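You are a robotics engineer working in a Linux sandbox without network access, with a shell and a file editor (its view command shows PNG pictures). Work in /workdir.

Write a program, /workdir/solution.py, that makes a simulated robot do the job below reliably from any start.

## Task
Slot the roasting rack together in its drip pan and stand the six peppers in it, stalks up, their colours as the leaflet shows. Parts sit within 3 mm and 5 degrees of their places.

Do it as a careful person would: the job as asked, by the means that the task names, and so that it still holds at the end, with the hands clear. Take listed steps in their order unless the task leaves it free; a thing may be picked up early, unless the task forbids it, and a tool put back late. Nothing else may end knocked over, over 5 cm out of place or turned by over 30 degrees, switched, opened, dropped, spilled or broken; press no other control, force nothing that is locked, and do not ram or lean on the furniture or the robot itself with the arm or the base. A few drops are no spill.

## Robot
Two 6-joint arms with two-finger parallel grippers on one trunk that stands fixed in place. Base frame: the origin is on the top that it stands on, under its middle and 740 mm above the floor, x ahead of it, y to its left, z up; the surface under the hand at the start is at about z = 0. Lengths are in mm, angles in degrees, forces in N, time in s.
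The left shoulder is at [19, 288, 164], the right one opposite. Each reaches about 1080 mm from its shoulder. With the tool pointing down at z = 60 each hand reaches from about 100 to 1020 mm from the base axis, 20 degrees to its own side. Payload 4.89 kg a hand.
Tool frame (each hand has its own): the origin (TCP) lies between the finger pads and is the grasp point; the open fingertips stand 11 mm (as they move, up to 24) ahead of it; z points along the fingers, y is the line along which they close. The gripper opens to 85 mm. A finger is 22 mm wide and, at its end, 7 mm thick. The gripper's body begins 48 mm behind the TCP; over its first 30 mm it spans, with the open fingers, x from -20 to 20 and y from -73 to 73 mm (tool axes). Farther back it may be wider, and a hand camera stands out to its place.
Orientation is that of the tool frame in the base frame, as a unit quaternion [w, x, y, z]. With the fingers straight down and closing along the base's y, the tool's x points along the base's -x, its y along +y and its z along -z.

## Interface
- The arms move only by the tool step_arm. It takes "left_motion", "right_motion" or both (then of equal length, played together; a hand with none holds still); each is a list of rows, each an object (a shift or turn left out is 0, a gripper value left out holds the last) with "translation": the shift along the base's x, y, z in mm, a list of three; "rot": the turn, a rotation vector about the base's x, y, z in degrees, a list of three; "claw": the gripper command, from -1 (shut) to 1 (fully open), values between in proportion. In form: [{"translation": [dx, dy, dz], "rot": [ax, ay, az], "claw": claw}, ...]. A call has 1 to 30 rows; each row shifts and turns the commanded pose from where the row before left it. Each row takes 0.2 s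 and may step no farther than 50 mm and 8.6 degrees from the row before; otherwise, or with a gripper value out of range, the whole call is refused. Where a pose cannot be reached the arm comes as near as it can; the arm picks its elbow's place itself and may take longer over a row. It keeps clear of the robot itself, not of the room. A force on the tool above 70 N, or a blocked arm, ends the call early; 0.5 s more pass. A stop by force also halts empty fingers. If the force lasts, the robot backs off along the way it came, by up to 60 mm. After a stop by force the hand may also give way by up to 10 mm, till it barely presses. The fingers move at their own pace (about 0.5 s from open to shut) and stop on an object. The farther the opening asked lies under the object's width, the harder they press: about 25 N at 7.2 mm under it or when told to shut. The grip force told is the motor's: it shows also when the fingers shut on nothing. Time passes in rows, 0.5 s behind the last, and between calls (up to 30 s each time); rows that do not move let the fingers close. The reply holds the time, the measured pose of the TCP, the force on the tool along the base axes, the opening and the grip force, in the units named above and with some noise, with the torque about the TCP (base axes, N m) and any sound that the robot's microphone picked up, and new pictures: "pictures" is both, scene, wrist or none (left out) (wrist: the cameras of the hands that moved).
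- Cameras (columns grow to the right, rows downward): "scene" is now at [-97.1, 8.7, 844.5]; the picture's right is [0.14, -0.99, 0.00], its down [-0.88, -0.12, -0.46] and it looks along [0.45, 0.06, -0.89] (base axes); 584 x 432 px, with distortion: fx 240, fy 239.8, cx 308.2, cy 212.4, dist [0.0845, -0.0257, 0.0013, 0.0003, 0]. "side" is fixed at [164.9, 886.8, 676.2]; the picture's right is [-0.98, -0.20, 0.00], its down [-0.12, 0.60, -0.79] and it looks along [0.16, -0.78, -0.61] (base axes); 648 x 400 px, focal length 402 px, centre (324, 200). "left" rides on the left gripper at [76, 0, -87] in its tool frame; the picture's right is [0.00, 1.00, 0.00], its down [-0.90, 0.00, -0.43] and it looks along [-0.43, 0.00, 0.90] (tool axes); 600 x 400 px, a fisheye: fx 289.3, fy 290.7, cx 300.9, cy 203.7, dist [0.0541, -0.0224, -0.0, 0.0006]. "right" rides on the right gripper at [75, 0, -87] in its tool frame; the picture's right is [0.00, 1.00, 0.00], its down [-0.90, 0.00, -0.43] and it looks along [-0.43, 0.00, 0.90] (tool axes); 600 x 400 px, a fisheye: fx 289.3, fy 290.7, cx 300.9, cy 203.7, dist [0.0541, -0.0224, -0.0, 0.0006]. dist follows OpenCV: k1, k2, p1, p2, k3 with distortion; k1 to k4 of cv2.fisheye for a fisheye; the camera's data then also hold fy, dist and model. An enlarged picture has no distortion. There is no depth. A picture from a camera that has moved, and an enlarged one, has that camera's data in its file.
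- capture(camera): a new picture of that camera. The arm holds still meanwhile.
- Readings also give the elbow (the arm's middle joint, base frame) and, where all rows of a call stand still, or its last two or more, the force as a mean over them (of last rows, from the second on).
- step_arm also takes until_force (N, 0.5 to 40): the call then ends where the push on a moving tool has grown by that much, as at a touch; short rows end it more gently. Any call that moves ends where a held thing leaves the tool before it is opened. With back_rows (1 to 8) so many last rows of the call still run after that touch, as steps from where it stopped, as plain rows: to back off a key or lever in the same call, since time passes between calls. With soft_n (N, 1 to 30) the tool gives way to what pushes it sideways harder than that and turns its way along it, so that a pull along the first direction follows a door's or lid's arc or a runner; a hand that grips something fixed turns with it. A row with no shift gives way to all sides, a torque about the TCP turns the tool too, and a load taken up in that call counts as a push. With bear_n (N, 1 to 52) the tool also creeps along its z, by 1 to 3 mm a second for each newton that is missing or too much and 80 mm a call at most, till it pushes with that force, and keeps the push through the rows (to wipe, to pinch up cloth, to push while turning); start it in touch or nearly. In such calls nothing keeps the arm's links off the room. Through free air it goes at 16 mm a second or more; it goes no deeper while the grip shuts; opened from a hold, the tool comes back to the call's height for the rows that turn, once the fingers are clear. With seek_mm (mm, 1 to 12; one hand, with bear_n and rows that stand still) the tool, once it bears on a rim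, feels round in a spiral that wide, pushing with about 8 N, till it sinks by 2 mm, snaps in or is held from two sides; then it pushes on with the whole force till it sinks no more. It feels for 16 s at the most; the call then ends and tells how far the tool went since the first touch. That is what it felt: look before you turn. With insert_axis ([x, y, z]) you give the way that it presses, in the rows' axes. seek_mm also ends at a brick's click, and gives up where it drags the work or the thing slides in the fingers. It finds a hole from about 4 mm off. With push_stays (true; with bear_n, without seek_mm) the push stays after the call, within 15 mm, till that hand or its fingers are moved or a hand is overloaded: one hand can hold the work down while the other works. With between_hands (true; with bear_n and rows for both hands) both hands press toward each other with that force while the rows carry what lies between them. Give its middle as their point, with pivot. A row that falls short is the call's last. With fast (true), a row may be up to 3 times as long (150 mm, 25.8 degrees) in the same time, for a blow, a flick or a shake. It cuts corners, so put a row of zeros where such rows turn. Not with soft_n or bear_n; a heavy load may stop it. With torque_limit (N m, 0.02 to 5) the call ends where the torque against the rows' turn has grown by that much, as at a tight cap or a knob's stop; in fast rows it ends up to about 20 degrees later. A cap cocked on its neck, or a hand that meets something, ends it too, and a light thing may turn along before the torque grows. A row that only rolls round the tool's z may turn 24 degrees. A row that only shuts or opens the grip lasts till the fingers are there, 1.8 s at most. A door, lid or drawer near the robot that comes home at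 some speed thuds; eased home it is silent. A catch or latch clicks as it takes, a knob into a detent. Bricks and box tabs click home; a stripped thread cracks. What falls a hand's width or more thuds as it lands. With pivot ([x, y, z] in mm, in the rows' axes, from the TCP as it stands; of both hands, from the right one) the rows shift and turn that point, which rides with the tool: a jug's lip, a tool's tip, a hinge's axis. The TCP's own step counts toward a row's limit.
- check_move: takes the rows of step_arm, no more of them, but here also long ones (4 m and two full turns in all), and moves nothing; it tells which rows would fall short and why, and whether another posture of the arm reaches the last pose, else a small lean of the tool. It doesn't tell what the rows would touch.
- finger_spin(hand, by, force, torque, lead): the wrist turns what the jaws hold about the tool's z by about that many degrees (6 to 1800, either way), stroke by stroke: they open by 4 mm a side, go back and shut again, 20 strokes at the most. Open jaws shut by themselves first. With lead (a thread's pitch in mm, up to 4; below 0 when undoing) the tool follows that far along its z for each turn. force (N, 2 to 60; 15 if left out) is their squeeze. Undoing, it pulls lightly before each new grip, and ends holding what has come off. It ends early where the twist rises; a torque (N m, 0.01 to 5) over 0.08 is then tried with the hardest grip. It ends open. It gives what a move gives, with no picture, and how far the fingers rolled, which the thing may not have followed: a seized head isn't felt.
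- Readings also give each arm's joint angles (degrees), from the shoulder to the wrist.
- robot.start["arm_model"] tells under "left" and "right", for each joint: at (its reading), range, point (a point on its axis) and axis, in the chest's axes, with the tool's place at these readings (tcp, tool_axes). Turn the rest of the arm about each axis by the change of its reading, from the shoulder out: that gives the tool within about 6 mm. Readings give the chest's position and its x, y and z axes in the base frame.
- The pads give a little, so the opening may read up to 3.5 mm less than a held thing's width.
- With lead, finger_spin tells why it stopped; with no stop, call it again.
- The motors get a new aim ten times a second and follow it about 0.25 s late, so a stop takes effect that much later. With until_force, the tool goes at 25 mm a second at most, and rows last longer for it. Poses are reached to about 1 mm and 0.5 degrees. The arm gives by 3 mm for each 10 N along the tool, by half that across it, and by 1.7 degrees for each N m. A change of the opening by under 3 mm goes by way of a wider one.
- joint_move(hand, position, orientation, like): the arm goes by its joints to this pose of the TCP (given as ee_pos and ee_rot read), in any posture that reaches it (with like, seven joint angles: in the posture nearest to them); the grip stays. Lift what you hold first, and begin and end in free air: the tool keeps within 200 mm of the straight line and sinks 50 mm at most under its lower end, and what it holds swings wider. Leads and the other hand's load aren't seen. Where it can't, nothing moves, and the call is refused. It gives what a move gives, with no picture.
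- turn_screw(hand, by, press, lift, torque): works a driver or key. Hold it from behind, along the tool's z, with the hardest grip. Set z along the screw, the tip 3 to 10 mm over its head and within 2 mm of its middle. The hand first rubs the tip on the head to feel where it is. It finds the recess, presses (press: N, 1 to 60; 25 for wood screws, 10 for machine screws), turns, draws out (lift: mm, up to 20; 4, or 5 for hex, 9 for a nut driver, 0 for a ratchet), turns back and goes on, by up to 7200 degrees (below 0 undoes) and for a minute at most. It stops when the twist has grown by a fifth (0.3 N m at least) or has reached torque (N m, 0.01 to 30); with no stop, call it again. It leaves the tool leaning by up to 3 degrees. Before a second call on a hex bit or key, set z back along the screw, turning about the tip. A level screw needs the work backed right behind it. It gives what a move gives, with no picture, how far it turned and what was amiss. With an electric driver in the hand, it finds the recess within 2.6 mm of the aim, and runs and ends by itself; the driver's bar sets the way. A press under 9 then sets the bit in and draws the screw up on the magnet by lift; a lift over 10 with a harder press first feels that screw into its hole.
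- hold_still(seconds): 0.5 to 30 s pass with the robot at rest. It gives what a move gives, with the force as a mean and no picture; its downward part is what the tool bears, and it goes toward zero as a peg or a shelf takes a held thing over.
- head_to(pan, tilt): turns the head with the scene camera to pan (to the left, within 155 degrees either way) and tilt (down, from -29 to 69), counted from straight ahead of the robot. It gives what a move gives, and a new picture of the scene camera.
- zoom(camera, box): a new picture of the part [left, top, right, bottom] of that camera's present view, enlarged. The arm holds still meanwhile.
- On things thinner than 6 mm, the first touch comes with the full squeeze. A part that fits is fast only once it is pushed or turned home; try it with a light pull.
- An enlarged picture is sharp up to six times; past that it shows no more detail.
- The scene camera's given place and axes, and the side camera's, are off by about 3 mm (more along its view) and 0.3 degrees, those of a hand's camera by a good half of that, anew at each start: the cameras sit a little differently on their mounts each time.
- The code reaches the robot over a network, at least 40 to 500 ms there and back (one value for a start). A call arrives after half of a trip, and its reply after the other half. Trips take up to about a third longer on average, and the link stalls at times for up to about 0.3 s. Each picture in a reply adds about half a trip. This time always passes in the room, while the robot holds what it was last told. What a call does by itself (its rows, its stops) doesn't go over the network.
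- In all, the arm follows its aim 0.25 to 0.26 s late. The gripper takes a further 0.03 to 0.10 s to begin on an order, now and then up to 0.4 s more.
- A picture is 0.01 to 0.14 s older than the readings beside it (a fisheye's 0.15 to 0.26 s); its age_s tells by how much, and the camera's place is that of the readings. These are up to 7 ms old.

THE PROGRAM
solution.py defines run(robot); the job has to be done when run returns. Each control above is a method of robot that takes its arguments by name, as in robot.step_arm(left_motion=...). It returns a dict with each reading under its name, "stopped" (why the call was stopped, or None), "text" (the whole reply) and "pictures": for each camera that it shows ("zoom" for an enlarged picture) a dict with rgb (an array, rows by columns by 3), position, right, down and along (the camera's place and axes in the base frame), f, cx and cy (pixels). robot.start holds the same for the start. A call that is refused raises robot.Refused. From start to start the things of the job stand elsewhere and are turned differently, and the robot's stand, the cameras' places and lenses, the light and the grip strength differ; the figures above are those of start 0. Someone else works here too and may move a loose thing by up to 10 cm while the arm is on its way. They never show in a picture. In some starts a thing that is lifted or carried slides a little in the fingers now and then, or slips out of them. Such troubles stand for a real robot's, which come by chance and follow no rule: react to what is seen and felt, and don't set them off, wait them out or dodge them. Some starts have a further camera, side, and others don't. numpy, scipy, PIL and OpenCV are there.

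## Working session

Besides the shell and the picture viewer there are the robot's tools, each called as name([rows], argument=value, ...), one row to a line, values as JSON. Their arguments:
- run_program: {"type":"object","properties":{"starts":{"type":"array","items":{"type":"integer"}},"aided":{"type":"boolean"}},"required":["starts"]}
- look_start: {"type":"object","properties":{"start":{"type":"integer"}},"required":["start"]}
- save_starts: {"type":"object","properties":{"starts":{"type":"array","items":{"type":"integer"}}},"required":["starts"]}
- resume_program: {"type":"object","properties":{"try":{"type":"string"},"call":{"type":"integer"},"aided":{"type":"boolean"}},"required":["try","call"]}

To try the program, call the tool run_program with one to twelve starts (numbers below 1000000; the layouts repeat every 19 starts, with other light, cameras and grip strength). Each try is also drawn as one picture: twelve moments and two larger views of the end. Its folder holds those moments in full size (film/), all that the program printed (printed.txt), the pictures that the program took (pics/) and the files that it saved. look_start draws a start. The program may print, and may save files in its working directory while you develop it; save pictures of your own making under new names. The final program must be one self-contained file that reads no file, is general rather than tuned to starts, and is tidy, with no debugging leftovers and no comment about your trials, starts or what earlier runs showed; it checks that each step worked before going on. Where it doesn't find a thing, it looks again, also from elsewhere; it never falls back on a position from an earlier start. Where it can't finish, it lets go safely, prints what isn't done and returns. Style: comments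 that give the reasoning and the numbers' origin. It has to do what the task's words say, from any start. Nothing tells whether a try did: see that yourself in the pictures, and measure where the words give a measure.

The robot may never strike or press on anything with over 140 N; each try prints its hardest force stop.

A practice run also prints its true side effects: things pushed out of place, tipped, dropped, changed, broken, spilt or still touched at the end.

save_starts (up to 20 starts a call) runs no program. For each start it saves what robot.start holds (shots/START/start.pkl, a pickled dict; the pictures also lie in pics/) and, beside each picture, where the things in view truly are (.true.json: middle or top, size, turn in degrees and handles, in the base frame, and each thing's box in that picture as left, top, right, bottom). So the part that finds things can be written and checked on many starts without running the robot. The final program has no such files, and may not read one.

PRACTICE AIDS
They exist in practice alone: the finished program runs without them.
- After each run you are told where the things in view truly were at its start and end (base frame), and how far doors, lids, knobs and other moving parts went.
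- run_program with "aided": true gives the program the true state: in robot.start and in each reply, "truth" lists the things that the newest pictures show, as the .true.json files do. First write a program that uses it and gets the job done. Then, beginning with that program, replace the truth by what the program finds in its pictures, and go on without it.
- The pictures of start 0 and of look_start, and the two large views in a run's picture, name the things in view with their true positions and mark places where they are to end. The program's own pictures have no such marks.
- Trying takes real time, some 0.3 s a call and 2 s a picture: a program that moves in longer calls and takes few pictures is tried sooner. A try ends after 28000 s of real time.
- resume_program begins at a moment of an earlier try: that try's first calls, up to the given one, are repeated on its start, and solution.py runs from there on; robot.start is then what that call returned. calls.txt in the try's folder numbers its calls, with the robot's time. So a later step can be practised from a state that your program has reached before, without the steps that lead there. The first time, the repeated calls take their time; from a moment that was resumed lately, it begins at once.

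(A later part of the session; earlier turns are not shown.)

```bash
cd /workdir && cat src/80_job.py; cat dev/wrap.py
```

```text
# --------------------------------------------------------------------------------------------
# The job
# --------------------------------------------------------------------------------------------

# The middle holes are filled first: the outer ones leave the hand more room beside a neighbour.
HOLE_ORDER = (1, 4, 0, 2, 3, 5)
# Aims beside the seat, in the part's own axes. The plate's slots have only 1 mm of play to each side.
DITHER = ((0, 0), (0, 0), (1.5, 0), (-1.5, 0), (0, 1.5), (0, -1.5))
# A pepper let go this high above its seat still has play in the hole, and rights itself as it drops.
PEPPER_DROP = 7.0


class Job:
    def __init__(self, robot):
        self.shop = Workshop(robot)
        self.troubles = 0  # since the last grasp
        self.inspected = False

    def planner(self, part, seat=None):
        shop = self.shop
        homes = [home for kind, home in shop.homes if kind == part.kind]
        return Planner(shop.hands, part, None if seat is None else shop.pan.pose @ seat, shop.boxes(part), homes)

    def holder(self):
        return next((hand for hand in self.shop.hands if hand.part), None)

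    # ---- Getting hold of a part

    def take(self, hand, part, pose, grasp):
        """Grips the part, lying or held out by the other hand, after a last look from close by."""
        shop = self.shop
        hand.travel(backed(pose @ grasp.pose, APPROACH), shop.obstacles(), grasp.opening)
        if hand.other.part:
            shop.measure(hand.other, shop.both_views(hand, part.middle()))
        else:
            hand.rest()
            pictures = [shop.photograph(hand), shop.photograph(hand, part.middle())]
            fit = fit_loosely(part, pose, pictures, shop.boxes(part), RESTING)
            if fit.good:
                part.pose = fit.pose
            elif part.last_seen is None or not part.within(part.last_seen, 4.0, 4.0):
                part.lose()  # unless a search has only just confirmed this place
                raise Setback(f"the {part.name} is not where it was")
        tool = part.nearest(part.pose, pose) @ grasp.pose
        way = [hand.pose, backed(tool, APPROACH), tool]
        if hand.reaches(way, shop.boxes(part), grasp.opening, other=hand.other.joints) < -2:
            raise Setback(f"the {part.name} has shifted too far for this grasp")
        if hand.creep(backed, tool, np.array([APPROACH, 24, 8, 0]) + 6 * grasp.by_touch):
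            self.miss(hand, part, "touched something short of")
        if grasp.by_touch and hand.feel(backed(hand.aim, -10.0), 4.0, 1.0):
            hand.go(backed(hand.aim, 0.8 + fingertip(grasp.width) - fingertip(grasp.opening)))
        hand.set_opening(SQUEEZE[part.kind])
        if not SQUEEZE[part.kind] + 1.5 < hand.opening < grasp.width + 4:
            hand.set_opening(grasp.opening)
            self.miss(hand, part, "did not close on")
        hand.part, hand.grip, self.troubles = part, grasp.pose, 0
        part.pose = hand.pose @ inverse(hand.grip)

    @staticmethod
    def miss(hand, part, how):
        if not hand.other.part:
            part.lose()
        raise Setback(f"the {hand.side} hand {how} the {part.name}")

    def fetch(self, name, seat):
        """Picks up the easiest part of this name; but first one that lies in the pan, being in the way."""
        shop = self.shop
        parts = [part for part in shop.lying() if part.name == name]
        parts = [part for part in parts if box_distance(part.middle() * [1, 1, 0], shop.pan.boxes()) < 10] or parts
        for part in parts:
            if part.within(shop.pan.pose @ seat, 10.0, 20.0) and self.accept(part, seat, shop.look_at_rack()):
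                return
        for plan in (Planner.direct, Planner.indirect):
            picks = [(pick, part) for part in parts if (pick := plan(self.planner(part, seat), part.pose))]
            if picks:
                (_, hand, pose, grasp), part = min(picks, key=lambda option: option[0].cost)
                shop.park(hand.other)
                self.take(hand, part, pose, grasp)
                hand.go(raised(hand.aim, LIFT), 10.0)
                return
        for part in parts:
            part.lose()
        raise Setback(f"no {name} lies within reach")

    def hand_over(self, giver, planner, pose, grasp):
        shop, part = self.shop, giver.part
        shop.park(giver.other)
        giver.travel(pose @ giver.grip, shop.obstacles(part))
        shop.observe(giver)
        shop.measure(giver, shop.both_views(giver, part.middle()))
        if not (side_by_side(giver.grip, grasp.pose) and planner.can_meet(giver, giver.grip, grasp, part.pose, 0.0)):
            raise Setback(f"the {part.name} has slid too far for this hand-over")
        self.take(giver.other, part, part.pose, grasp)
        giver.let_go()

    def lay_down(self, hand, pose):
        shop, part = self.shop, hand.part
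        shop.park(hand.other)
        hand.travel(raised(pose @ hand.grip, LIFT), shop.obstacles(part))
        with contextlib.suppress(Setback):  # unmeasured, it still goes down by touch
            shop.observe(hand, [pose @ hand.grip])
            shop.measure(hand, shop.both_views(hand, part.middle()))
        if not hand.creep(raised, part.nearest(pose) @ hand.grip, (35, 28, 22)):
            hand.feel(raised(hand.aim, -24.0), 4.0, 1.5)
        hand.let_go()
        part.pose = pose

    # ---- Seating it

    def deliver(self, hand, seat):
        """Seats the part if this grip allows it, or else brings about a better grip."""
        planner = self.planner(hand.part, seat)
        if self.troubles < 4:
            if placing := planner.placing(hand, hand.grip, hand.loose):
                return self.insert(hand, seat, placing[1])
            if meeting := planner.hand_over(hand, hand.grip, False) or planner.hand_over(hand, hand.grip, True):
                return self.hand_over(hand, planner, *meeting)
        place = planner.better_place(hand, hand.grip, hand.loose)
        return self.put_down(hand) if place is None else self.lay_down(hand, place)

    def put_down(self, hand):
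        """Lays the part in a free place or, failing that, on whatever is under it."""
        part = hand.part
        for pose in self.planner(part).free_places(hand, hand.grip, hand.loose):
            with contextlib.suppress(NoWay):
                return self.lay_down(hand, pose)
        hand.feel(raised(hand.aim, -part.lowest()), 4.0, 2.0)
        hand.let_go()
        return part.lose()

    def insert(self, hand, seat, wanted):
        """Holds the part over its seat, measures it against the pan, and feels it down."""
        shop, part = self.shop, hand.part
        entry, place = ENTRY[part.kind], wanted @ hand.grip
        shop.park(hand.other)
        hand.travel(raised(place, entry + HOVER), shop.obstacles(part))
        shop.observe(hand, [place, backed(place, APPROACH)])
        for aside in DITHER:
            between = (part.middle() + part.middle(wanted)) / 2
            shop.measure(hand, shop.follow_pan(shop.both_views(hand, between)))
            self.lift_clear(hand, wanted)
            place = part.nearest(shop.pan.pose @ seat) @ shift(*aside) @ hand.grip
            way = [raised(place, entry + 4), place, backed(place, APPROACH)]
            if hand.reaches(way, shop.boxes(part), hand.loose, other=hand.other.joints) < -2:
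                raise Setback(f"the {part.name} has slid too far to be seated from here")
            if self.lower(hand, seat, place):
                break
            self.lift_clear(hand, wanted)
        else:
            raise Setback(f"the {part.name} does not go in")
        hand.let_go()
        if not self.accept(part, seat, shop.follow_pan(shop.both_views(hand, part.middle()))):
            part.lose()
            raise Setback(f"the {part.name} is not seen to sit in its place")

    @staticmethod
    def lift_clear(hand, wanted):
        """Raises the part till no corner of it hangs down into the rack."""
        lacking = ENTRY[hand.part.kind] + 8 + hand.part.lowest(wanted) - hand.part.lowest()
        if lacking > 2:
            hand.go(raised(hand.aim, lacking), 4.0)

    def height(self, part, seat):
        return (part.middle() - part.middle(self.shop.pan.pose @ seat))[2]

    def lower(self, hand, seat, place):
        """Feels the part down into its seat; returns whether it is then far enough in to be let go.

        A sheet let go early jams, so it is taken right home: gently, then harder past a lead-in."""
        shop, part = self.shop, hand.part
        heights = ENTRY[part.kind] + np.array([20, 15, 10, 6, 3])
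        if part.colour:
            hand.creep(raised, place, [*heights[::2], *PEPPER_DROP + np.array([22, 12, 6, 3, 0])])
            return self.height(part, seat) < 2 * PEPPER_DROP
        if hand.creep(raised, place, heights):
            return False
        for force in (4.0, 4.0, 7.0):
            hand.feel(raised(hand.aim, -2.5 - self.height(part, seat)), force, 1.2)
            shop.measure(hand, shop.follow_pan(shop.both_views(hand, part.middle())))
            if part.within(shop.pan.pose @ seat, 2.0, 2.5):
                return True
            height = self.height(part, seat)
            if height > ENTRY[part.kind] - 2 and not part.within(raised(shop.pan.pose @ seat, height), 1.0, 3.0):
                break  # it stands on the rim
        return False

    def accept(self, part, seat, pictures):
        """Counts the part as seated if the pictures show it so."""
        pan = self.shop.pan
        if self.shop.sits(part, seat, pictures):
            part.seat, part.pose = seat, pan.pose @ seat
            pan.riders.append(part)
        return part.seat is seat

    # ---- The whole

    def recover(self):
        """After a setback: owns up to what has been dropped, and takes the hands out of the work."""
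        for hand in self.shop.hands:
            if hand.part and not hand.feels_part():
                part, hand.part = hand.part, None
                if hand.other.part is not part:
                    part.lose()
        for hand in sorted(self.shop.hands, key=lambda hand: -hand.pose[2, 3]):
            with contextlib.suppress(Setback):  # one that is blocked must not keep the other there
                hand.rise(self.shop.boxes(hand.part))

    def persist(self, action, is_done, tries):
        """Repeats an action till its aim is met, recovering from setbacks; returns whether it is."""
        upset = False
        for _ in range(tries):
            if is_done() and not upset:
                break
            try:
                if upset:
                    self.recover()
                upset = False
                if not is_done():
                    action()
            except Setback as trouble:
                print(f"Setback: {trouble}.")
                upset, self.troubles = True, self.troubles + 1
        return is_done()

    def advance(self, name, seat):
        """The next step toward filling the seat."""
        self.shop.find_missing()
        if hand := self.holder():
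            self.deliver(hand, seat)
        else:
            self.fetch(name, seat)

    def inspect(self):
        """Looks the rack over. A pepper that has been disturbed since is due to be set again."""
        shop = self.shop
        shop.find_missing()
        pictures = shop.look_at_rack()
        for part in [rider for rider in shop.pan.riders if not shop.sits(rider, rider.seat, pictures)]:
            if part.colour:
                shop.pan.riders.remove(part)
                part.seat = None
                part.lose()
            else:
                print(f"A last look does not confirm that one {part.name} still sits in its place.")
        self.inspected = True

    def steps(self):
        """The leaflet's steps, each as the name of a part and its seat."""
        steps = [(kind, seat) for kind in STEEL for seat in SEATS[kind]]
        colours = self.shop.colours or ["unknown"] * len(HOLES)
        return steps + [(f"{colours[hole]} pepper", SEATS["pepper"][hole]) for hole in HOLE_ORDER]

    def build(self):
        """Goes through the steps that are not done; steel that is missing ends it, as all rests on it."""
        shop = self.shop
        for name, seat in self.steps():
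            if not shop.is_filled(seat) and any(part.name == name and part.seat is None for part in shop.pieces):
                self.persist(functools.partial(self.advance, name, seat), functools.partial(shop.is_filled, seat), 14)
                self.persist(lambda: self.put_down(self.holder()), lambda: not self.holder(), 3)
            if name in STEEL and not shop.is_filled(seat):
                return


def run(robot):
    job = Job(robot)
    shop = job.shop
    if job.persist(shop.survey, lambda: bool(shop.homes), 4):
        for _ in range(3):
            job.build()
            seated, job.inspected = len(shop.pan.riders), False
            job.persist(job.inspect, lambda: job.inspected, 3)
            if len(shop.pan.riders) == seated:
                break
    for hand in shop.hands:
        job.persist(functools.partial(shop.park, hand), lambda hand=hand: shop.is_parked(hand), 3)
    left = [name for name, seat in job.steps() if not shop.is_filled(seat)]
    print("Not in place: " + ", ".join(left) + "." if left else "The rack is built and the peppers stand in it.")


# ======== development wrapper: logs only ========
import pickle,time,traceback,os,sys
np.set_printoptions(precision=1,suppress=True,linewidth=200,floatmode='fixed')
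class D:
    out=None; t=0; calls=0; truth=[]; pics=[]; fits=[]; states=[]; cpu0=0; known={}; moves=[]; limit=1100; setbacks=0
def print(*a): D.setbacks+=str(a[0]).startswith('Setback')+3*('nowhere' in str(a[0])); D.out.write('%5.0f #%d '%(D.t,D.calls)+' '.join(map(str,a))+'\n'); D.out.flush()
NAMES={'pan':'drip pan','end':'rack end','rail':'rack rail','plate':'holed plate','leaflet':'roasting rack leaflet'}
CEN=dict(end=(0,0,41),rail=(0,0,16),plate=(0,0,14),pepper=(0,0,47.5),pan=(0,0,12.5),leaflet=(0,96,133))
def terr(part,pose,truth=None):
    c=apply(pose,CEN.get(part.kind,(0,0,11.5))); T=[t for t in (truth or D.truth) if t['name']==NAMES.get(part.kind,part.name)]
    if not T: return 'at %s'%c
    t=min(T,key=lambda t:np.linalg.norm(t['centre']-c)); e=c-t['centre']
    y=(heading(pose)-t['yaw']+90)%180-90 if not part.colour else (np.degrees(np.arctan2(pose[1,2],pose[0,2]))-t['yaw']+180)%360-180 if t['tilt']>30 else 0
    return '%serr%s yaw%.1f lean%.1f/%d'%('!!' if np.linalg.norm(e)>2.5 else '',e,y,lean(pose),t['tilt'])
class Proxy:
    def __init__(s,r): s.r=r; s.start=r.start; s.Refused=r.Refused
    def __getattr__(s,n):
        def f(**k):
            if D.calls>D.limit or D.setbacks>14: D.limit=1e9; D.setbacks=-1e9; raise KeyError('abort')
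            D.calls+=1; r=getattr(s.r,n)(**k); D.t=r.get('time_s',D.t); D.last=r
            if n=='step_arm':
                side='left' if 'left_motion' in k else 'right'
                D.moves.append((D.calls,D.t,side,len(k[side+'_motion']),k.get('until_force'),r[side+'_ee_pos'],r[side+'_width'],r[side+'_wrist_force'],r['stopped'],r['left_joint angles'],r['right_joint angles']))
                if r['stopped'] and 'until_force' not in k: print('   STOP',r['stopped'][:160],r[side+'_ee_pos'],r[side+'_wrist_force'])
                snd=[l for l in r['text'].split('\n') if 'sound' in l.lower() or 'thud' in l.lower()]
                if snd: print('   SOUND',snd[0][:120])
            elif n=='check_move':
                if 'every row' not in r['text']: print('   CHECK',r['text'][:200])
            elif r.get('truth'): D.truth=r['truth']
            return r
        return f
def wrap(cls,name,after=None,before=None):
    f=getattr(cls,name)
    def g(*a,**k):
        b=before(*a,**k) if before else None
        r=f(*a,**k)
        if after: after(r,b,*a,**k)
        return r
    setattr(cls,name,g)
def _photo(r,b,s,hand=None,target=None):
    r.id=len(D.pics); r.truth=D.last.get('truth') or []
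    D.pics.append(dict(call=D.calls,t=D.t,cam='zoom' if target is not None else hand.side if hand else 'scene',side=hand.side if hand else 'scene',balls=r.robot_balls.astype('f4'),mount=hand.mount if hand else None,truth=r.truth))
wrap(Workshop,'photograph',_photo)
def _fit(r,b,s,part,guess,free,pictures,boxes):
    s.no=len(D.fits); s.truth=[t for p in pictures for t in p.truth]; D.fit=s
    D.fits.append(dict(call=D.calls,kind=part.kind,colour=part.colour,riders=[(q.kind,q.colour,q.seat) for q in part.riders],guess=guess,free=free,pics=[(p.id,p.pose,p.slack) for p in pictures],boxes=boxes,pose=s.pose,support=s.support,seen=s.seen,by=sys._getframe(2).f_code.co_name+'<'+sys._getframe(3).f_code.co_name))
    by=D.fits[-1]['by']
    if by.split('<')[0] in('sits',) or by.endswith('<take') or (by.endswith('<follow_pan') and (s.support<.52 or not part.within(s.pose,1,.5))) or (by.endswith('<locate') and s.support>.3):
        who=by.replace('fit_loosely<','').split('<')[0]
        print('     fit%d %s %s s%.2f n%d moved%s %s'%(s.no,who,part.name,s.support,s.seen,part.middle(s.pose)-part.middle(guess),terr(part,s.pose,s.truth)))
wrap(Fit,'__init__',_fit)
_measure=Workshop.measure
def measure(s,h,pictures):
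    n=len(D.fits); old=h.part.pose
    try: _measure(s,h,pictures)
    finally:
        k=max(range(n,len(D.fits)),key=lambda k:D.fits[k]['support']); f=D.fits[k]; p=h.part
        print('     fit%d(%d) measure %s s%.2f n%d moved%s %.1fdeg %s'%(k,len(D.fits)-n,p.name,f['support'],f['seen'],p.middle(f['pose'])-p.middle(old),apart(old,p.nearest(f['pose'],old))[1],terr(p,f['pose'],[t for q in pictures for t in q.truth])))
Workshop.measure=measure
wrap(Hand,'creep',lambda r,b,h,way,goal,ds:print('     creep',r,*difference(way(goal,ds[-1]),h.pose)))
def _found(r,b,s,parts,pictures,level):
    for p in parts:
        f=[f for f in D.fits[b:] if f['pose'] is p.pose]
        print('  found',p.name,'s%.2f n%d'%(f[0]['support'],f[0]['seen']) if f else '',terr(p,p.pose,[t for q in pictures for t in q.truth]) if p.pose is not None else 'NONE !!')
wrap(Workshop,'find',_found,lambda *a:len(D.fits))
wrap(Workshop,'find_boards',lambda r,b,s,pics:[print('  board',p.name,terr(p,p.pose,[t for q in pics for t in q.truth]) if p.pose is not None else None) for p in s.boards])
wrap(Workshop,'read_leaflet',lambda r,b,s:print('  colours',r))
wrap(Workshop,'locate',lambda r,b,s,p:print('  located',p.name,r,terr(p,p.pose) if r else ''),lambda s,p:print('  locate',p.name))
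wrap(Workshop,'take_view',lambda r,b,s,h,p,v,*a:r or print('  NO VIEW',h.side,p.mean(0),v))
_cal=calibrate
def calibrate(pan,views,boxes):
    r=_cal(pan,views,boxes); print('  calibrated',r[1],[len(v) for v in views],terr(pan,pan.pose)); return r
wrap(Job,'take',lambda r,b,s,h,p,pose,g:print('   gripped w=%.1f'%h.opening),lambda s,h,p,pose,g:print(' take',p.name,h.side,'cost %.0f'%g.cost,'at',p.middle(),'tip',apply(g.pose,[0,0,22]),'dir',g.pose[:3,2]*10,'touch'*int(g.by_touch),'cpu %.0f'%time.process_time()))
for n in('insert','hand_over','lay_down','put_down'): wrap(Job,n,None,lambda s,h,*a,n=n:print(' '+n,h.side,h.part.name))
wrap(Job,'lower',lambda r,b,s,h,seat,place:print('   lower',r,'height %.1f w=%.1f'%(s.height(h.part,seat),h.opening)))
wrap(Hand,'feel',lambda r,b,h,goal,force,step:r and print('     touch f%.0f short %.1f'%(force,apart(h.pose,goal)[0]),D.last[h.side+'_wrist_force']))
wrap(Job,'accept',lambda r,b,s,p,seat,pics:print(' ==> accept',p.name,r))
def snapshot(job):
    s=job.shop; A=[s.leaflet,s.pan]+s.boards+s.pieces
    seat=lambda p:None if p.seat is None else [q is p.seat for q in SEATS[p.kind]].index(True)
    D.states.append(dict(call=D.calls,t=D.t,parts=[(p.kind,p.colour,p.pose,p.last_seen,seat(p)) for p in A],colours=s.colours,homes=s.homes,hands=[(h.mount,A.index(h.part) if h.part else None,h.grip,h.aim) for h in s.hands]))
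wrap(Job,'advance',None,lambda s,*a:snapshot(s))
wrap(Job,'inspect',None,lambda s,*a:(snapshot(s),print(' inspect')))
RESUME=None
def restore(job,st):
    s=job.shop; s.pieces=[Part(k,c) for k,c,*_ in st['parts'][4:]]; A=[s.leaflet,s.pan]+s.boards+s.pieces
    for p,(k,c,pose,last,seat) in zip(A,st['parts']):
        p.pose,p.last_seen=pose,last
        if seat is not None: p.seat=SEATS[k][seat]; s.pan.riders.append(p)
    s.colours,s.homes=st['colours'],st['homes']
    for h,(m,i,g,aim) in zip(s.hands,st['hands']): h.mount,h.part,h.grip,h.aim=m,None if i is None else A[i],g,aim
if_resume=lambda r,b,job,robot:RESUME and restore(job,RESUME['state'])
wrap(Job,'__init__',if_resume)
_run=run
def run(robot):
    D.out=open('log.txt','w'); P=Proxy(robot)
    if RESUME:
        D.calls=RESUME['state']['call']; P.start=dict(P.hold_still(seconds=0.5)); P.start['pictures']={c:P.capture(camera=c)['pictures'][c] for c in('scene','left','right')}
    try:
        _run(P)
        T=P.capture(camera='scene').get('truth') or []
        pan=[t for t in T if t['name']=='drip pan']
        if pan:
            F=inverse(shift(*pan[0]['centre'][:2])@turn(z=pan[0]['yaw']))
            print('FINAL',*['%s%s/%d'%(t['name'].replace('rack ','')[:4],apply(F,t['centre']).round().astype(int),t['tilt']) for t in T if t['name'].endswith(('pepper','end','rail','plate'))])
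    except Exception: print('CRASH',traceback.format_exc())
    finally:
        print('cpu %.0f'%time.process_time()); pickle.dump(dict(pics=D.pics,fits=D.fits,states=D.states,moves=D.moves),open('log.pkl','wb'))
```

```bash
cd /workdir && ls runs/019_start113 && sed -n 1,200p runs/019_start113/log.txt | cut -c1-190
```

```text
calls.txt
film
film.png
log.pkl
log.txt
pics
printed.txt
solution.py
    7 #7   found leaflet s0.59 n381 at [545.0 171.3 133.0]
    7 #7   found pan s0.76 n240 !!err[ 2.2  1.2 -0.5] yaw0.3 lean0.0/0
    7 #8   colours ['green', 'yellow', 'red', 'red', 'yellow', 'green']
  114 #54   calibrated 5 [5, 5] err[ 1.3  0.1 -0.5] yaw-0.0 lean0.0/0
  157 #74   found plate s0.77 n1262 err[ 0.1  0.5 -0.2] yaw-0.2 lean0.3/0
  157 #74   found end s0.71 n405 err[ 1.6  0.7 -0.1] yaw-0.2 lean0.3/0
  157 #74   found end s0.68 n494 err[ 1.5  0.5 -0.1] yaw-0.3 lean0.1/0
  157 #74   found rail s0.64 n480 err[ 1.9  0.8 -0.1] yaw-0.6 lean0.4/0
  157 #74   found rail s0.58 n512 err[ 1.7  1.1 -0.1] yaw-0.6 lean1.8/0
  157 #74   found red pepper s0.81 n134 err[ 0.4  1.3 -1.7] yaw-0.2 lean83.3/83
  157 #74   found yellow pepper s0.68 n136 err[-1.2  0.9 -1.6] yaw-0.5 lean83.6/83
  157 #74   found green pepper s0.75 n145 err[ 0.2  0.4 -2.3] yaw-0.6 lean82.1/83
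  157 #74   found red pepper s0.80 n141 !!err[ 0.7  0.2 -2.5] yaw-0.4 lean83.4/83
  157 #74   found yellow pepper s0.62 n167 err[ 0.9  1.1 -1.7] yaw-0.5 lean82.8/83
  157 #74   found green pepper s0.59 n136 err[ 1.0  1.0 -2.0] yaw-0.6 lean83.2/83
  157 #74   board rack board !!err[ 2.5 -0.9  0.5] yaw-0.7 lean0.0/0
  157 #74   board pepper board err[ 0.4  1.5 -0.5] yaw-0.2 lean0.0/0
  157 #74  take end left cost 0 at [291.6 -56.3  50.9] tip [ 0.0  0.0 38.4] dir [  0.0   0.0 -10.0]  cpu 72
  196 #80      fit76 take end s0.75 n244 moved[-1.0 -0.8 -0.1] err[ 0.6 -0.1 -0.2] yaw-0.1 lean0.3/0
  205 #84      creep False [-0.2  0.3 -0.5] [0.0 0.1 0.4]
  206 #85    gripped w=4.2
  208 #86  insert left end
  227 #94      fit79(1) measure end s0.59 n269 moved[ 0.6 -0.5 -4.0] 0.3deg err[ 0.6  0.4 -0.3] yaw-0.2 lean0.1/0
  234 #99      creep False [ 0.5 -0.1  0.4] [-0.0  0.1 -0.1]
  239 #100      touch f4 short 2.4 [0.0, -0.5, 1.0]
  240 #103      fit82(1) measure end s0.72 n221 moved[ 0.4  0.1 -0.4] 0.2deg err[ 0.7  0.3 -0.6] yaw-0.1 lean0.3/1
  240 #103    lower True height -0.6 w=4.2
  248 #109      fit85 sits end s0.75 n291 moved[ 0.1  0.3 -0.8] err[ 1.4  0.4 -0.8] yaw0.0 lean0.4/0
  248 #109  ==> accept end True
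  258 #111  take end left cost 0 at [291.5  -9.5  50.9] tip [ 0.0  0.0 38.4] dir [  0.0   0.0 -10.0]  cpu 83
  271 #117      fit86 take end s0.68 n244 moved[-1.2 -0.3 -0.1] err[ 0.3  0.2 -0.1] yaw-0.2 lean0.4/0
  280 #121      creep False [ 0.7  0.1 -0.0] [-0.0 -0.1 -0.1]
  281 #122    gripped w=4.1
  284 #123  insert left end
  302 #132      fit89(1) measure end s0.75 n276 moved[ 0.1 -0.1 -1.0] 0.4deg err[ 0.7  1.2 -0.8] yaw-0.3 lean0.5/0
  310 #137      creep False [-0.2  1.0 -0.6] [-0.1  0.0 -0.3]
  315 #138      touch f4 short 1.5 [-0.5, 0.4, 0.0]
  316 #141      fit92(1) measure end s0.73 n242 moved[ 0.1 -0.5 -0.2] 0.1deg err[-0.2  1.0 -1.1] yaw-0.2 lean0.0/0
  316 #141    lower True height -1.1 w=4.1
  324 #147      fit95 sits end s0.76 n279 moved[-0.1 -0.1 -0.9] err[ 1.1  1.0 -0.9] yaw-0.0 lean0.3/0
  324 #147  ==> accept end True
  338 #149  take rail right cost 8 at [235.9 461.8  25.9] tip [ 0.0  0.0 17.9] dir [  0.0   0.0 -10.0]  cpu 98
  350 #155      fit96 take rail s0.78 n166 moved[-0.8  1.5 -0.0] !!err[ 1.1  2.4 -0.1] yaw-0.7 lean0.8/0
  350 #155 Setback: the rail has shifted too far for this grasp.
  350 #155  take rail right cost 16 at [235.1 463.4  25.9] tip [ 0.6  0.0 20.6] dir [-2.6  0.0 -9.7]  cpu 104
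  361 #160      fit97 take rail s0.81 n174 moved[-0.2 -1.3 -0.1] err[ 0.9  1.1 -0.2] yaw-0.7 lean1.3/0
  368 #164      creep False [ 0.4 -0.5  0.2] [-0.2  0.0 -0.3]
  371 #165    gripped w=3.7
  373 #166  insert right rail
  388 #174      fit100(1) measure rail s0.77 n233 moved[ 0.5  0.1 -2.2] 0.3deg err[ 0.8  0.6 -0.8] yaw-0.4 lean0.4/0
  397 #179      creep False [-0.1 -0.1  0.1] [-0.1 -0.1  0.1]
  405 #181      touch f4 short 1.7 [0.4, -0.5, 0.1]
  406 #184      fit103(1) measure rail s0.77 n169 moved[-0.0 -0.0  0.7] 0.2deg err[ 0.5 -0.5 -0.3] yaw0.1 lean0.3/0
  406 #184    lower True height -0.3 w=3.7
  415 #190      fit106 sits rail s0.87 n214 moved[ 0.2  0.1 -0.4] err[ 0.4 -0.8 -0.4] yaw0.1 lean1.5/0
  415 #190  ==> accept rail True
  436 #192  take rail left cost 61 at [187.7 460.1  25.9] tip [61.8  0.0 15.0] dir [-7.7  0.0 -6.4]  cpu 126
  442 #197      fit107 take rail s0.58 n192 moved[-1.2 -1.2 -0.0] err[-0.5 -0.1 -0.1] yaw0.2 lean2.4/0
  451 #201      creep False [-0.8 -0.3 -0.3] [-0.0 -0.2 -0.1]
  452 #202    gripped w=4.1
  454 #203  hand_over left rail
  461 #205    STOP stopped in row 11 (left hand): the held thing left the tool; the commanded pose is now the measured one [308.8, 482.3, 167.5] [0.7, 0.2, -0.3]
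  461 #205 Setback: the rail has slipped out of the left hand.
  461 #205   locate rail
  536 #230      fit141 locate rail s0.72 n524 moved[ 0.0 -0.2 -0.2] err[ 0.7  0.0 -1.2] yaw-0.5 lean114.4/114
  536 #230   board rack board err[1.6 1.6 0.5] yaw-0.5 lean0.0/0
  536 #230   board pepper board at [ 290.4 -123.5   11.5]
  536 #230   located rail True err[ 0.7  0.0 -1.2] yaw-0.5 lean114.4/114
  550 #232  take rail right cost 51 at [258.7 464.0  16.8] tip [-78.0  -3.3  17.5] dir [ 0.0 -9.1  4.1] touch cpu 170
  561 #238      fit144 take rail s0.80 n226 moved[0.7 0.4 0.9] err[ 1.4  0.4 -0.3] yaw-0.6 lean115.1/114
  569 #242      creep False [ 0.5  0.4 -0.2] [-0.1 -0.1  0.0]
  574 #244    gripped w=31.0
  576 #245  hand_over right rail
  582 #247   NO VIEW left [293.0 389.0 134.6] ((-66.26837349377065, 113.73162650622935), 42, 280)
  582 #247 Setback: the left hand finds no view of the rail.
  616 #249  hand_over right rail
  619 #251   NO VIEW left [292.4 388.5 134.7] ((-66.26837349377065, 113.73162650622935), 42, 280)
  619 #251 Setback: the left hand finds no view of the rail.
  652 #253  hand_over right rail
  656 #255   NO VIEW left [293.0 389.2 134.8] ((-66.26837349377065, 113.73162650622935), 42, 280)
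  656 #255 Setback: the left hand finds no view of the rail.
  689 #257  hand_over right rail
  692 #259   NO VIEW left [293.0 389.0 134.5] ((-66.26837349377065, 113.73162650622935), 42, 280)
  692 #259 Setback: the left hand finds no view of the rail.
  726 #261  put_down right rail
  742 #264      touch f4 short 14.7 [-0.3, 0.3, 0.1]
  747 #267   locate rail
  826 #296      fit178 locate rail s0.77 n472 moved[-0.1 -0.1 -0.1] err[ 0.2  0.3 -1.4] yaw-0.2 lean92.2/91
  826 #296   board rack board !!err[2.0 1.5 0.5] yaw-0.5 lean0.0/0
  826 #296   board pepper board at [ 290.4 -123.5   11.5]
  826 #296   located rail True err[ 0.2  0.3 -1.4] yaw-0.2 lean92.2/91
  826 #296  take rail left cost 20 at [298.2 405.3  18.6] tip [-0.5 -5.5 16.2] dir [  0.0 -10.0   0.4] touch cpu 585
  844 #301      fit181 take rail s0.82 n232 moved[ 0.2 -0.4 -1.4] !!err[ 0.4 -0.1 -2.8] yaw-0.2 lean92.0/91
  852 #305      creep False [0.6 0.4 0.5] [-0.2 -0.1 -0.4]
  855 #306      touch f4 short 3.2 [0.4, -0.1, 0.0]
  858 #308    gripped w=31.3
  860 #309  hand_over left rail
  884 #318      fit184(15) measure rail s0.42 n173 moved[0.4 2.5 2.5] 1.8deg err[-0.2  1.4  0.8] yaw3.1 lean46.3/43
  884 #318 Setback: the pictures do not show how the rail lies in the hand.
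  892 #319  hand_over left rail
  910 #329      fit197(1) measure rail s0.60 n163 moved[1.0 2.6 2.6] 8.2deg !!err[-0.1  2.2  1.3] yaw0.1 lean45.9/40
  910 #329  take rail right cost 27 at [300.9 403.2 142.3] tip [45.0  0.0  7.4] dir [  0.0   0.0 -10.0]  cpu 595
  917 #334      fit207(15) measure rail s0.53 n147 moved[-18.2   6.3   2.7] 0.2deg !!err[-18.3   8.3   4.0] yaw-0.1 lean45.9/40
  917 #334 Setback: the rail has shifted too far for this grasp.
  924 #335  hand_over left rail
  946 #346      fit226(15) measure rail s0.47 n224 moved[ 23.0   6.6 -16.4] 0.1deg !!err[ 6.4  1.9 -5.4] yaw0.2 lean54.7/49
  946 #346 Setback: the rail has slid too far for this hand-over.
  959 #349  hand_over left rail
  979 #359      fit228(1) measure rail s0.55 n220 moved[-1.5  2.6  3.0] 0.1deg !!err[ 4.2  0.1 -0.7] yaw-0.3 lean47.6/45
  979 #359  take rail right cost 18 at [298.2 403.1 142.3] tip [30.0  0.0  7.4] dir [  0.0   0.0 -10.0]  cpu 610
  989 #364      fit229(1) measure rail s0.56 n157 moved[0.5 0.3 0.2] 0.1deg !!err[ 4.8  0.3 -0.5] yaw-0.2 lean47.7/45
  997 #368      creep False [ 0.9 -0.0 -0.7] [-0.4 -0.2 -0.1]
  999 #369    gripped w=4.3
 1004 #372  insert right rail
 1026 #382      fit230 follow_pan pan s0.54 n678 moved[ -1.1 -10.4   0.0] err[ 0.1  0.7 -0.5] yaw-0.6 lean0.0/0
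 1026 #382      fit237(15) measure rail s0.24 n250 moved[26.1 -1.1 -2.8] 20.9deg !!err[ 25.0 -26.5   0.5] yaw40.5 lean22.0/5
 1026 #382 Setback: the pictures do not show how the rail lies in the hand.
 1026 #382  put_down right rail
 1026 #382  lay_down right rail
 1048 #386   NO VIEW left [235.6 459.8  66.3] ((1.9443437699196644, 181.94434376991967), 42, 280)
 1053 #389      creep False [-0.5 -0.2  0.1] [ 0.1  0.2 -0.2]
 1056 #390      touch f4 short 15.3 [-0.1, -0.4, -0.6]
 1061 #393  inspect
 1090 #408      fit247 follow_pan pan s0.71 n1755 moved[ 1.1 -0.3  0.0] err[ 1.2  0.4 -0.5] yaw-0.5 lean0.0/0
 1090 #408      fit249 sits end s0.76 n515 moved[ 0.2 -0.3 -0.3] err[ 0.1  0.6 -0.3] yaw-0.4 lean0.2/0
 1090 #408      fit250 sits end s0.78 n521 moved[ 0.2 -0.2 -0.2] err[ 0.5  0.3 -0.2] yaw-0.5 lean0.1/0
 1090 #408      fit251 sits rail s0.84 n417 moved[ 0.1  0.1 -0.5] err[-0.1  0.9 -0.5] yaw-0.6 lean0.2/0
 1098 #410 Not in place: rail, plate, yellow pepper, yellow pepper, green pepper, red pepper, red pepper, green pepper.
 1098 #411 FINAL end[95 -1 46]/0 rail[  18 -289   26]/0 end[-95   1  46]/0 rail[ 0 54 49]/0 hole[-137 -338   24]/0 red [-129  344   24]/83 yell[-11 297  24]/83 gree[-16 403  24]/83 gree[-126
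 1098 #411 cpu 631
```

View /workdir/runs/019_start113/film.png

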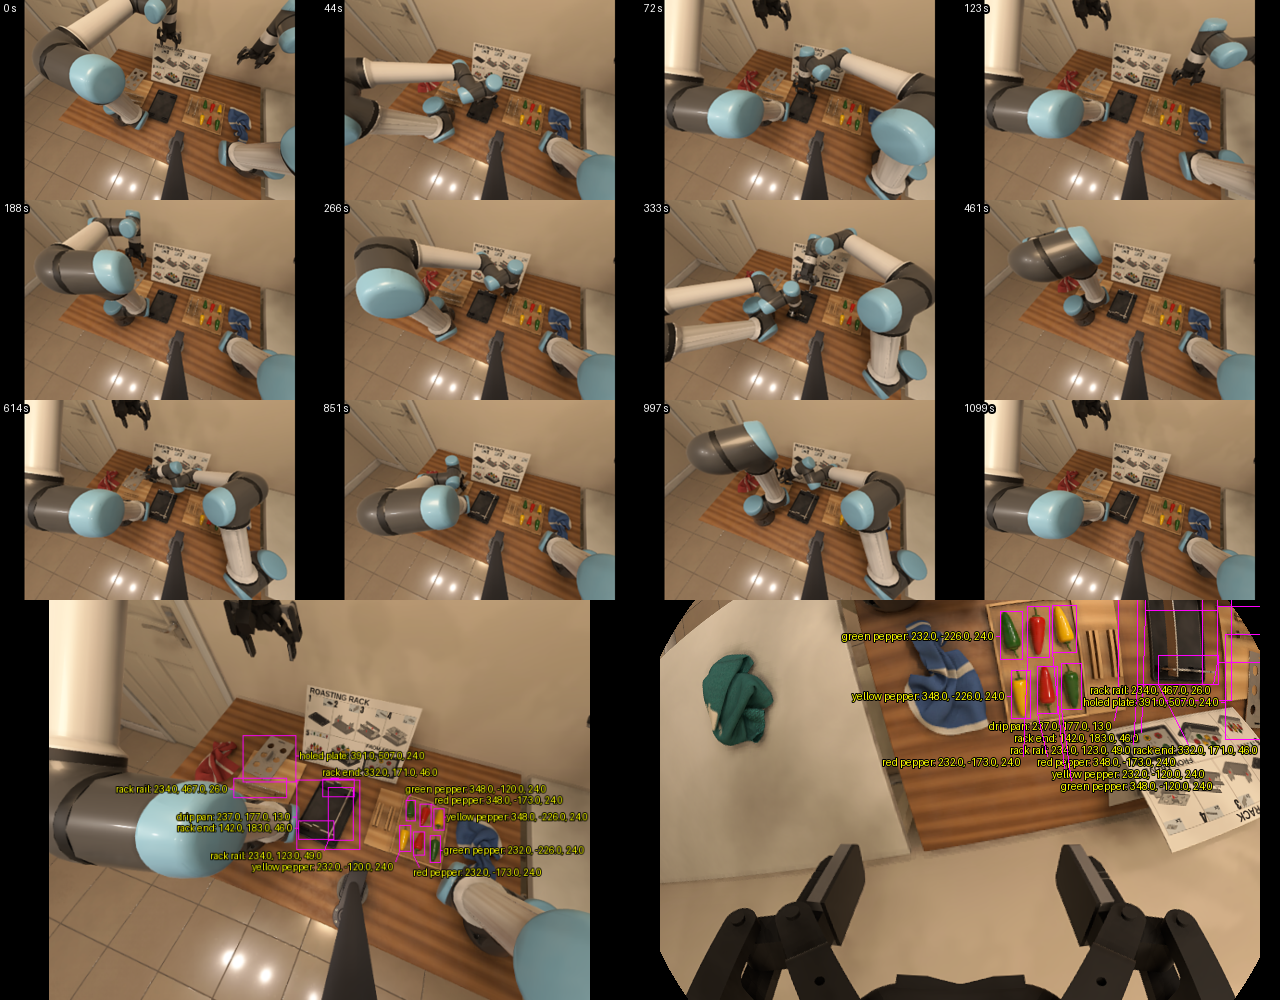

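```bash
cd /workdir && cat dev/rp.py dev/mv.py dev/fake.py dev/sum.sh dev/build.sh dev/sub.py dev/ev.py; python3 dev/mv.py runs/019_start113 360 395
```

```text
# replay of logged pictures and fits
import pickle,glob,time,sys,json,os
from PIL import Image
sys.path.insert(0,'/workdir/dev')
from mont import mont
for f in sorted(glob.glob('/workdir/src/[0-9]*.py')): exec(compile(open(f).read(),f,'exec'))
np.set_printoptions(precision=2,suppress=True,linewidth=200)
class Run:
    def __init__(s,r):
        s.dir=glob.glob(f'/workdir/runs/{r}')[0]; s.L=pickle.load(open(s.dir+'/log.pkl','rb'))
        fs=sorted((f for f in glob.glob(s.dir+'/pics/*.json') if not f.endswith('.true.json')),key=lambda f:int(os.path.basename(f).split('_')[0]))
        s.files=[f for f in fs if not os.path.basename(f).startswith('000_')]
    def pic(s,i,pose=None,slack=None):
        l=s.L['pics'][i]; off=s.L.get('off',0)
        f=s.files[i+off]; assert l['cam'] in os.path.basename(f),(f,l['cam'],l['call'])
        d=json.load(open(f)); d['rgb']=np.array(Image.open(f[:-4]+'png').convert('RGB'))
        p=Picture(d,l['balls'].astype(float),l['mount']); p.id=i; p.truth=l['truth']; p.file=f
        if pose is not None: p.pose,p.slack=pose,slack
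        return p
    def setup(s,n):
        f=s.L['fits'][n]; part=Part(f['kind'],f['colour']); part.pose=f['guess']
        for k,c,seat in f['riders']:
            q=Part(k,c); q.seat=seat; part.riders.append(q)
        part.move_to(f['guess'])
        return f,part,[s.pic(*a) for a in f['pics']]
    def refit(s,n):
        f,part,pics=s.setup(n); return Fit(part,f['guess'],f['free'],pics,f['boxes'])
def draw(pic,part,pose,boxes=(),scale=1.0,gamma=0.8,crop=True):
    im=np.clip(255*(pic.rgb/255)**gamma,0,255).astype(np.uint8); im=cv2.resize(im,None,fx=scale,fy=scale,interpolation=cv2.INTER_CUBIC)
    p,d,o,t,_=visible_contour(pic,part,pose,boxes)
    if not len(p): return im
    lev,places,w,pix,t=find_edges(pic,part,pose,boxes,2.5)
    m=(w*np.exp(-.5*(places/np.hypot(.5,.6*pix)[:,None])**2)).max(1)/np.where(t,1,.7)
    uv=(pic.project(p)+.5)*scale-.5
    for (u,v),tt,mm in zip(uv,t,m): cv2.circle(im,(int(u*16),int(v*16)),18 if tt else 12,(0,255,0) if mm>.45 else (255,0,0) if tt else (255,0,255),-1,cv2.LINE_AA,4)
    if crop:
        a=np.maximum(uv.min(0)-25,0).astype(int); b=(uv.max(0)+25).astype(int); im=im[a[1]:b[1],a[0]:b[0]]
    return im
def row(ims,h=None):
    h=h or max(i.shape[0] for i in ims)
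    return np.hstack([cv2.resize(i,(int(i.shape[1]*h/i.shape[0]),h),interpolation=cv2.INTER_AREA if i.shape[0]>h else cv2.INTER_CUBIC) for i in ims])
def stack(rows):
    w=max(r.shape[1] for r in rows); return np.vstack([np.pad(r,((0,0),(0,w-r.shape[1]),(0,0))) for r in rows])
def save(im,name='/tmp/o.png'): Image.fromarray(im).save(name)
def showfits(R,ns,h=420,redo=False):
    rows=[]
    for n in ns:
        f,part,pics=R.setup(n); pose=f['pose']; sup=f['support']
        if redo: F=Fit(part,f['guess'],f['free'],pics,f['boxes']); pose=F.pose; sup=F.support
        print(n,f['by'],part.name,'s%.2f -> %.2f'%(f['support'],sup),f['seen'])
        rows.append(row([draw(p,part,pose,f['boxes'],2.0) for p in pics],h))
    save(stack(rows))
if __name__=='__main__':
    showfits(Run(sys.argv[1]),[int(a) for a in sys.argv[2:]],redo=True)
import pickle,sys,glob
L=pickle.load(open(glob.glob(f'/workdir/runs/{sys.argv[1]}/log.pkl')[0],'rb'))
for m in L['moves']:
    if int(sys.argv[2])<=m[0]<=int(sys.argv[3]): print(*[str(x)[:110] for x in m])
# a perfect robot without cameras, started from a logged state
exec(open('/workdir/dev/rp.py').read().split("if __name__")[0])
class Stop(Exception): pass
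class Fake:
    class Refused(Exception): pass
    def __init__(s,aims,widths=(85,85)):
        s.p=dict(zip(('left','right'),aims)); s.w=dict(zip(('left','right'),widths)); s.trace=[]; s.start=s.read(); s.start['pictures']={}
    def read(s):
        r=dict(stopped=None,text='')
        for k,p in s.p.items():
            x,y,z,w=Rotation.from_matrix(p[:3,:3]).as_quat(); r[k+'_ee_rot']=[w,x,y,z]; r[k+'_ee_pos']=p[:3,3].tolist(); r[k+'_width']=s.w[k]
            r[k+'_joint angles']=np.insert(solve_all(k,[p])[0],2,0)
        return r
    def step_arm(s,**k):
        side='left' if 'left_motion' in k else 'right'
        for row in k[side+'_motion']:
            s.p[side]=moved(s.p[side],row['translation'],row['rot']); s.trace.append((side,dict(s.p)))
        return s.read()
    def check_move(s,**k): return s.read()
    def capture(s,**k): raise Stop
    zoom=capture
def job_at(R,call):
    st=[s for s in R.L['states'] if s['call']<=call][-1]
    P=st['parts']; w=[85 if h[1] is None else 31.5 if P[h[1]][1] else 4 for h in st['hands']]
    F=Fake([h[3] for h in st['hands']],w); job=Job(F); s=job.shop
    s.pieces=[Part(k,c) for k,c,*_ in P[4:]]; A=[s.leaflet,s.pan]+s.boards+s.pieces
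    for p,(k,c,pose,last,seat) in zip(A,P):
        p.pose,p.last_seen=pose,last
        if seat is not None: p.seat=SEATS[k][seat]; s.pan.riders.append(p)
    s.colours,s.homes=st['colours'],st['homes']
    for h,(m,i,g,aim) in zip(s.hands,st['hands']): h.mount,h.part,h.grip,h.aim=m,None if i is None else A[i],g,aim
    return job,F
def pairs(P,n=3):
    a,b=[skeleton(k,solve_all(k,[P[k]]))[1][0] for k in('left','right')]
    d=segment_distance(a[:,None],b[None])-LINK_RADII[:,None]-LINK_RADII
    return ' '.join('%s-%s %.0f'%(LINKS[i],LINKS[j],d[i,j]) for i,j in zip(*np.unravel_index(np.argsort(d.ravel())[:n],d.shape)))
#!/bin/bash
# summary of a batch
for d in /workdir/runs/$1_start*; do echo "== $(basename $d) $(tail -1 $d/log.txt)"; grep "Setback\|FINAL\|CRASH\|Error\|SOUND\|STOP\|CHECK\|Not in\|last look\|nowhere" $d/log.txt | sed -E 's/end\[[^]]*\]\/0 |rail\[[^]]*\]\/0 |hole\[[^]]*\]\/0 //g; s/  +/ /g' | cut -c1-${2:-170}; done
#!/bin/bash
# build.sh [run call]  -> solution.py with the logging wrapper (and a saved state to resume from)
cd /workdir; cat src/[0-9]*.py dev/wrap.py > solution.py
if [ -n "$1" ]; then python3 - "$1" "$2" <<'P'
import pickle,sys,glob,base64
L=pickle.load(open(glob.glob(f'/workdir/runs/{sys.argv[1]}*/log.pkl')[0],'rb'))
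st=[s for s in L['states'] if s['call']<=int(sys.argv[2])][-1]; print('resume at call',st['call'])
open('/workdir/solution.py','a').write("import base64\nRESUME=pickle.loads(base64.b64decode(%r))\n"%base64.b64encode(pickle.dumps(dict(state=st))))
P
fi
python3 -c "exec(open('/workdir/solution.py').read())"
def sub(p,a,b):
    s=open(p).read(); assert s.count(a)==1,(p,a,s.count(a)); open(p,'w').write(s.replace(a,b))
G,K,H,T,SH,V,SE,P,S,J,W=['/workdir/src/%s.py'%n for n in '10_geom 20_kin 30_hand 40_parts 45_shapes 50_vision 55_search 60_plan 70_shop 80_job'.split()]+['/workdir/dev/wrap.py']
# re-runs logged in-hand measurements and seat checks against the truth
exec(open('/workdir/dev/rp.py').read().split("if __name__")[0])
import types,multiprocessing as mp
NAMES={'pan':'drip pan','end':'rack end','rail':'rack rail','plate':'holed plate'}
CEN=dict(end=(0,0,41),rail=(0,0,16),plate=(0,0,14),pepper=(0,0,47.5),pan=(0,0,12.5))
def terr(part,pose,truth):
    c=apply(pose,CEN[part.kind]); T=[t for t in truth if t['name']==NAMES.get(part.kind,part.name)]
    if not T: return np.zeros(3),lean(pose),-1
    t=min(T,key=lambda t:np.linalg.norm(t['centre']-c)); return c-t['centre'],lean(pose),t['tilt']
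def one(a):
    r,n=a; R=Run(r); f,part,pics=R.setup(n); truth=[t for p in pics for t in p.truth]
    if f['by'].startswith('measure'):
        hand=types.SimpleNamespace(part=part,pose=pics[0].stated@inverse(CAMERA_IN_TOOL)); hand.grip=inverse(f['guess'])@hand.pose
        S=types.SimpleNamespace(boxes=lambda *a:f['boxes']); L=[]; F0=Fit.__init__
        def F1(s,*a): F0(s,*a); L.append(s)
        Fit.__init__=F1
        try: Workshop.measure(S,hand,pics); F=[x for x in L if x.pose is part.pose][0]; ok=1
        except Setback: F=max(L,key=lambda x:x.support); ok=0
        Fit.__init__=F0; k=len(L); alt=max([x.support for x in L if apart(x.pose,part.nearest(F.pose,x.pose))[1]>8],default=0)
    else: F=Fit(part,f['guess'],f['free'],pics,f['boxes']); ok=F.good; k=1; alt=0
    e,l,t=terr(part,F.pose,truth)
    return r,n,f['by'].split('<')[0],part.name,ok,k,f['support'],F.support,F.seen,alt,e,l,t
def jobs(pat,by,kinds):
    J=[]
    for d in sorted(glob.glob('/workdir/runs/'+pat)):
        r=os.path.basename(d); L=Run(r).L['fits']
        J+=[(r,n) for n,f in enumerate(L) if f['kind'] in kinds and by in f['by'] and not(by=='measure<' and L[n-1]['by']==f['by'] and L[n-1]['call']==f['call']) and f['pics']]
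    return J
if __name__=='__main__':
    res=mp.Pool(2).map(one,jobs(sys.argv[1],sys.argv[2],sys.argv[3].split(',')))
    for r,n,by,name,ok,k,s0,s,seen,alt,e,l,t in res:
        if len(sys.argv)>4 or not ok or s<.55 or np.linalg.norm(e)>2.8 or abs(l-t)>2.2: print(r,n,name,'ok' if ok else 'FAIL',k,'s%.2f->%.2f n%d alt%.2f'%(s0,s,seen,alt),e.round(1),'lean %.1f/%d'%(l,t))
    for name in sorted({x[3] for x in res}):
        X=[x for x in res if x[3]==name]; S=[x[7] for x in X]; E=np.array([x[10] for x in X])
        print(name,len(X),'support min %.2f med %.2f'%(min(S),np.median(S)),'err mean',E.mean(0),'sd',E.std(0),'lean rms %.2f'%np.sqrt(np.mean([(x[11]-x[12])**2 for x in X])))Traceback (most recent call last):
  File "/workdir/dev/mv.py", line 2, in <module>
    L=pickle.load(open(glob.glob(f'/workdir/runs/{sys.argv[1]}/log.pkl')[0],'rb'))
                       ~~~~~~~~~~~~~~~~~~~~~~~~~~~~~~~~~~~~~~~~~~~~~~~~~^^^
IndexError: list index out of range
```

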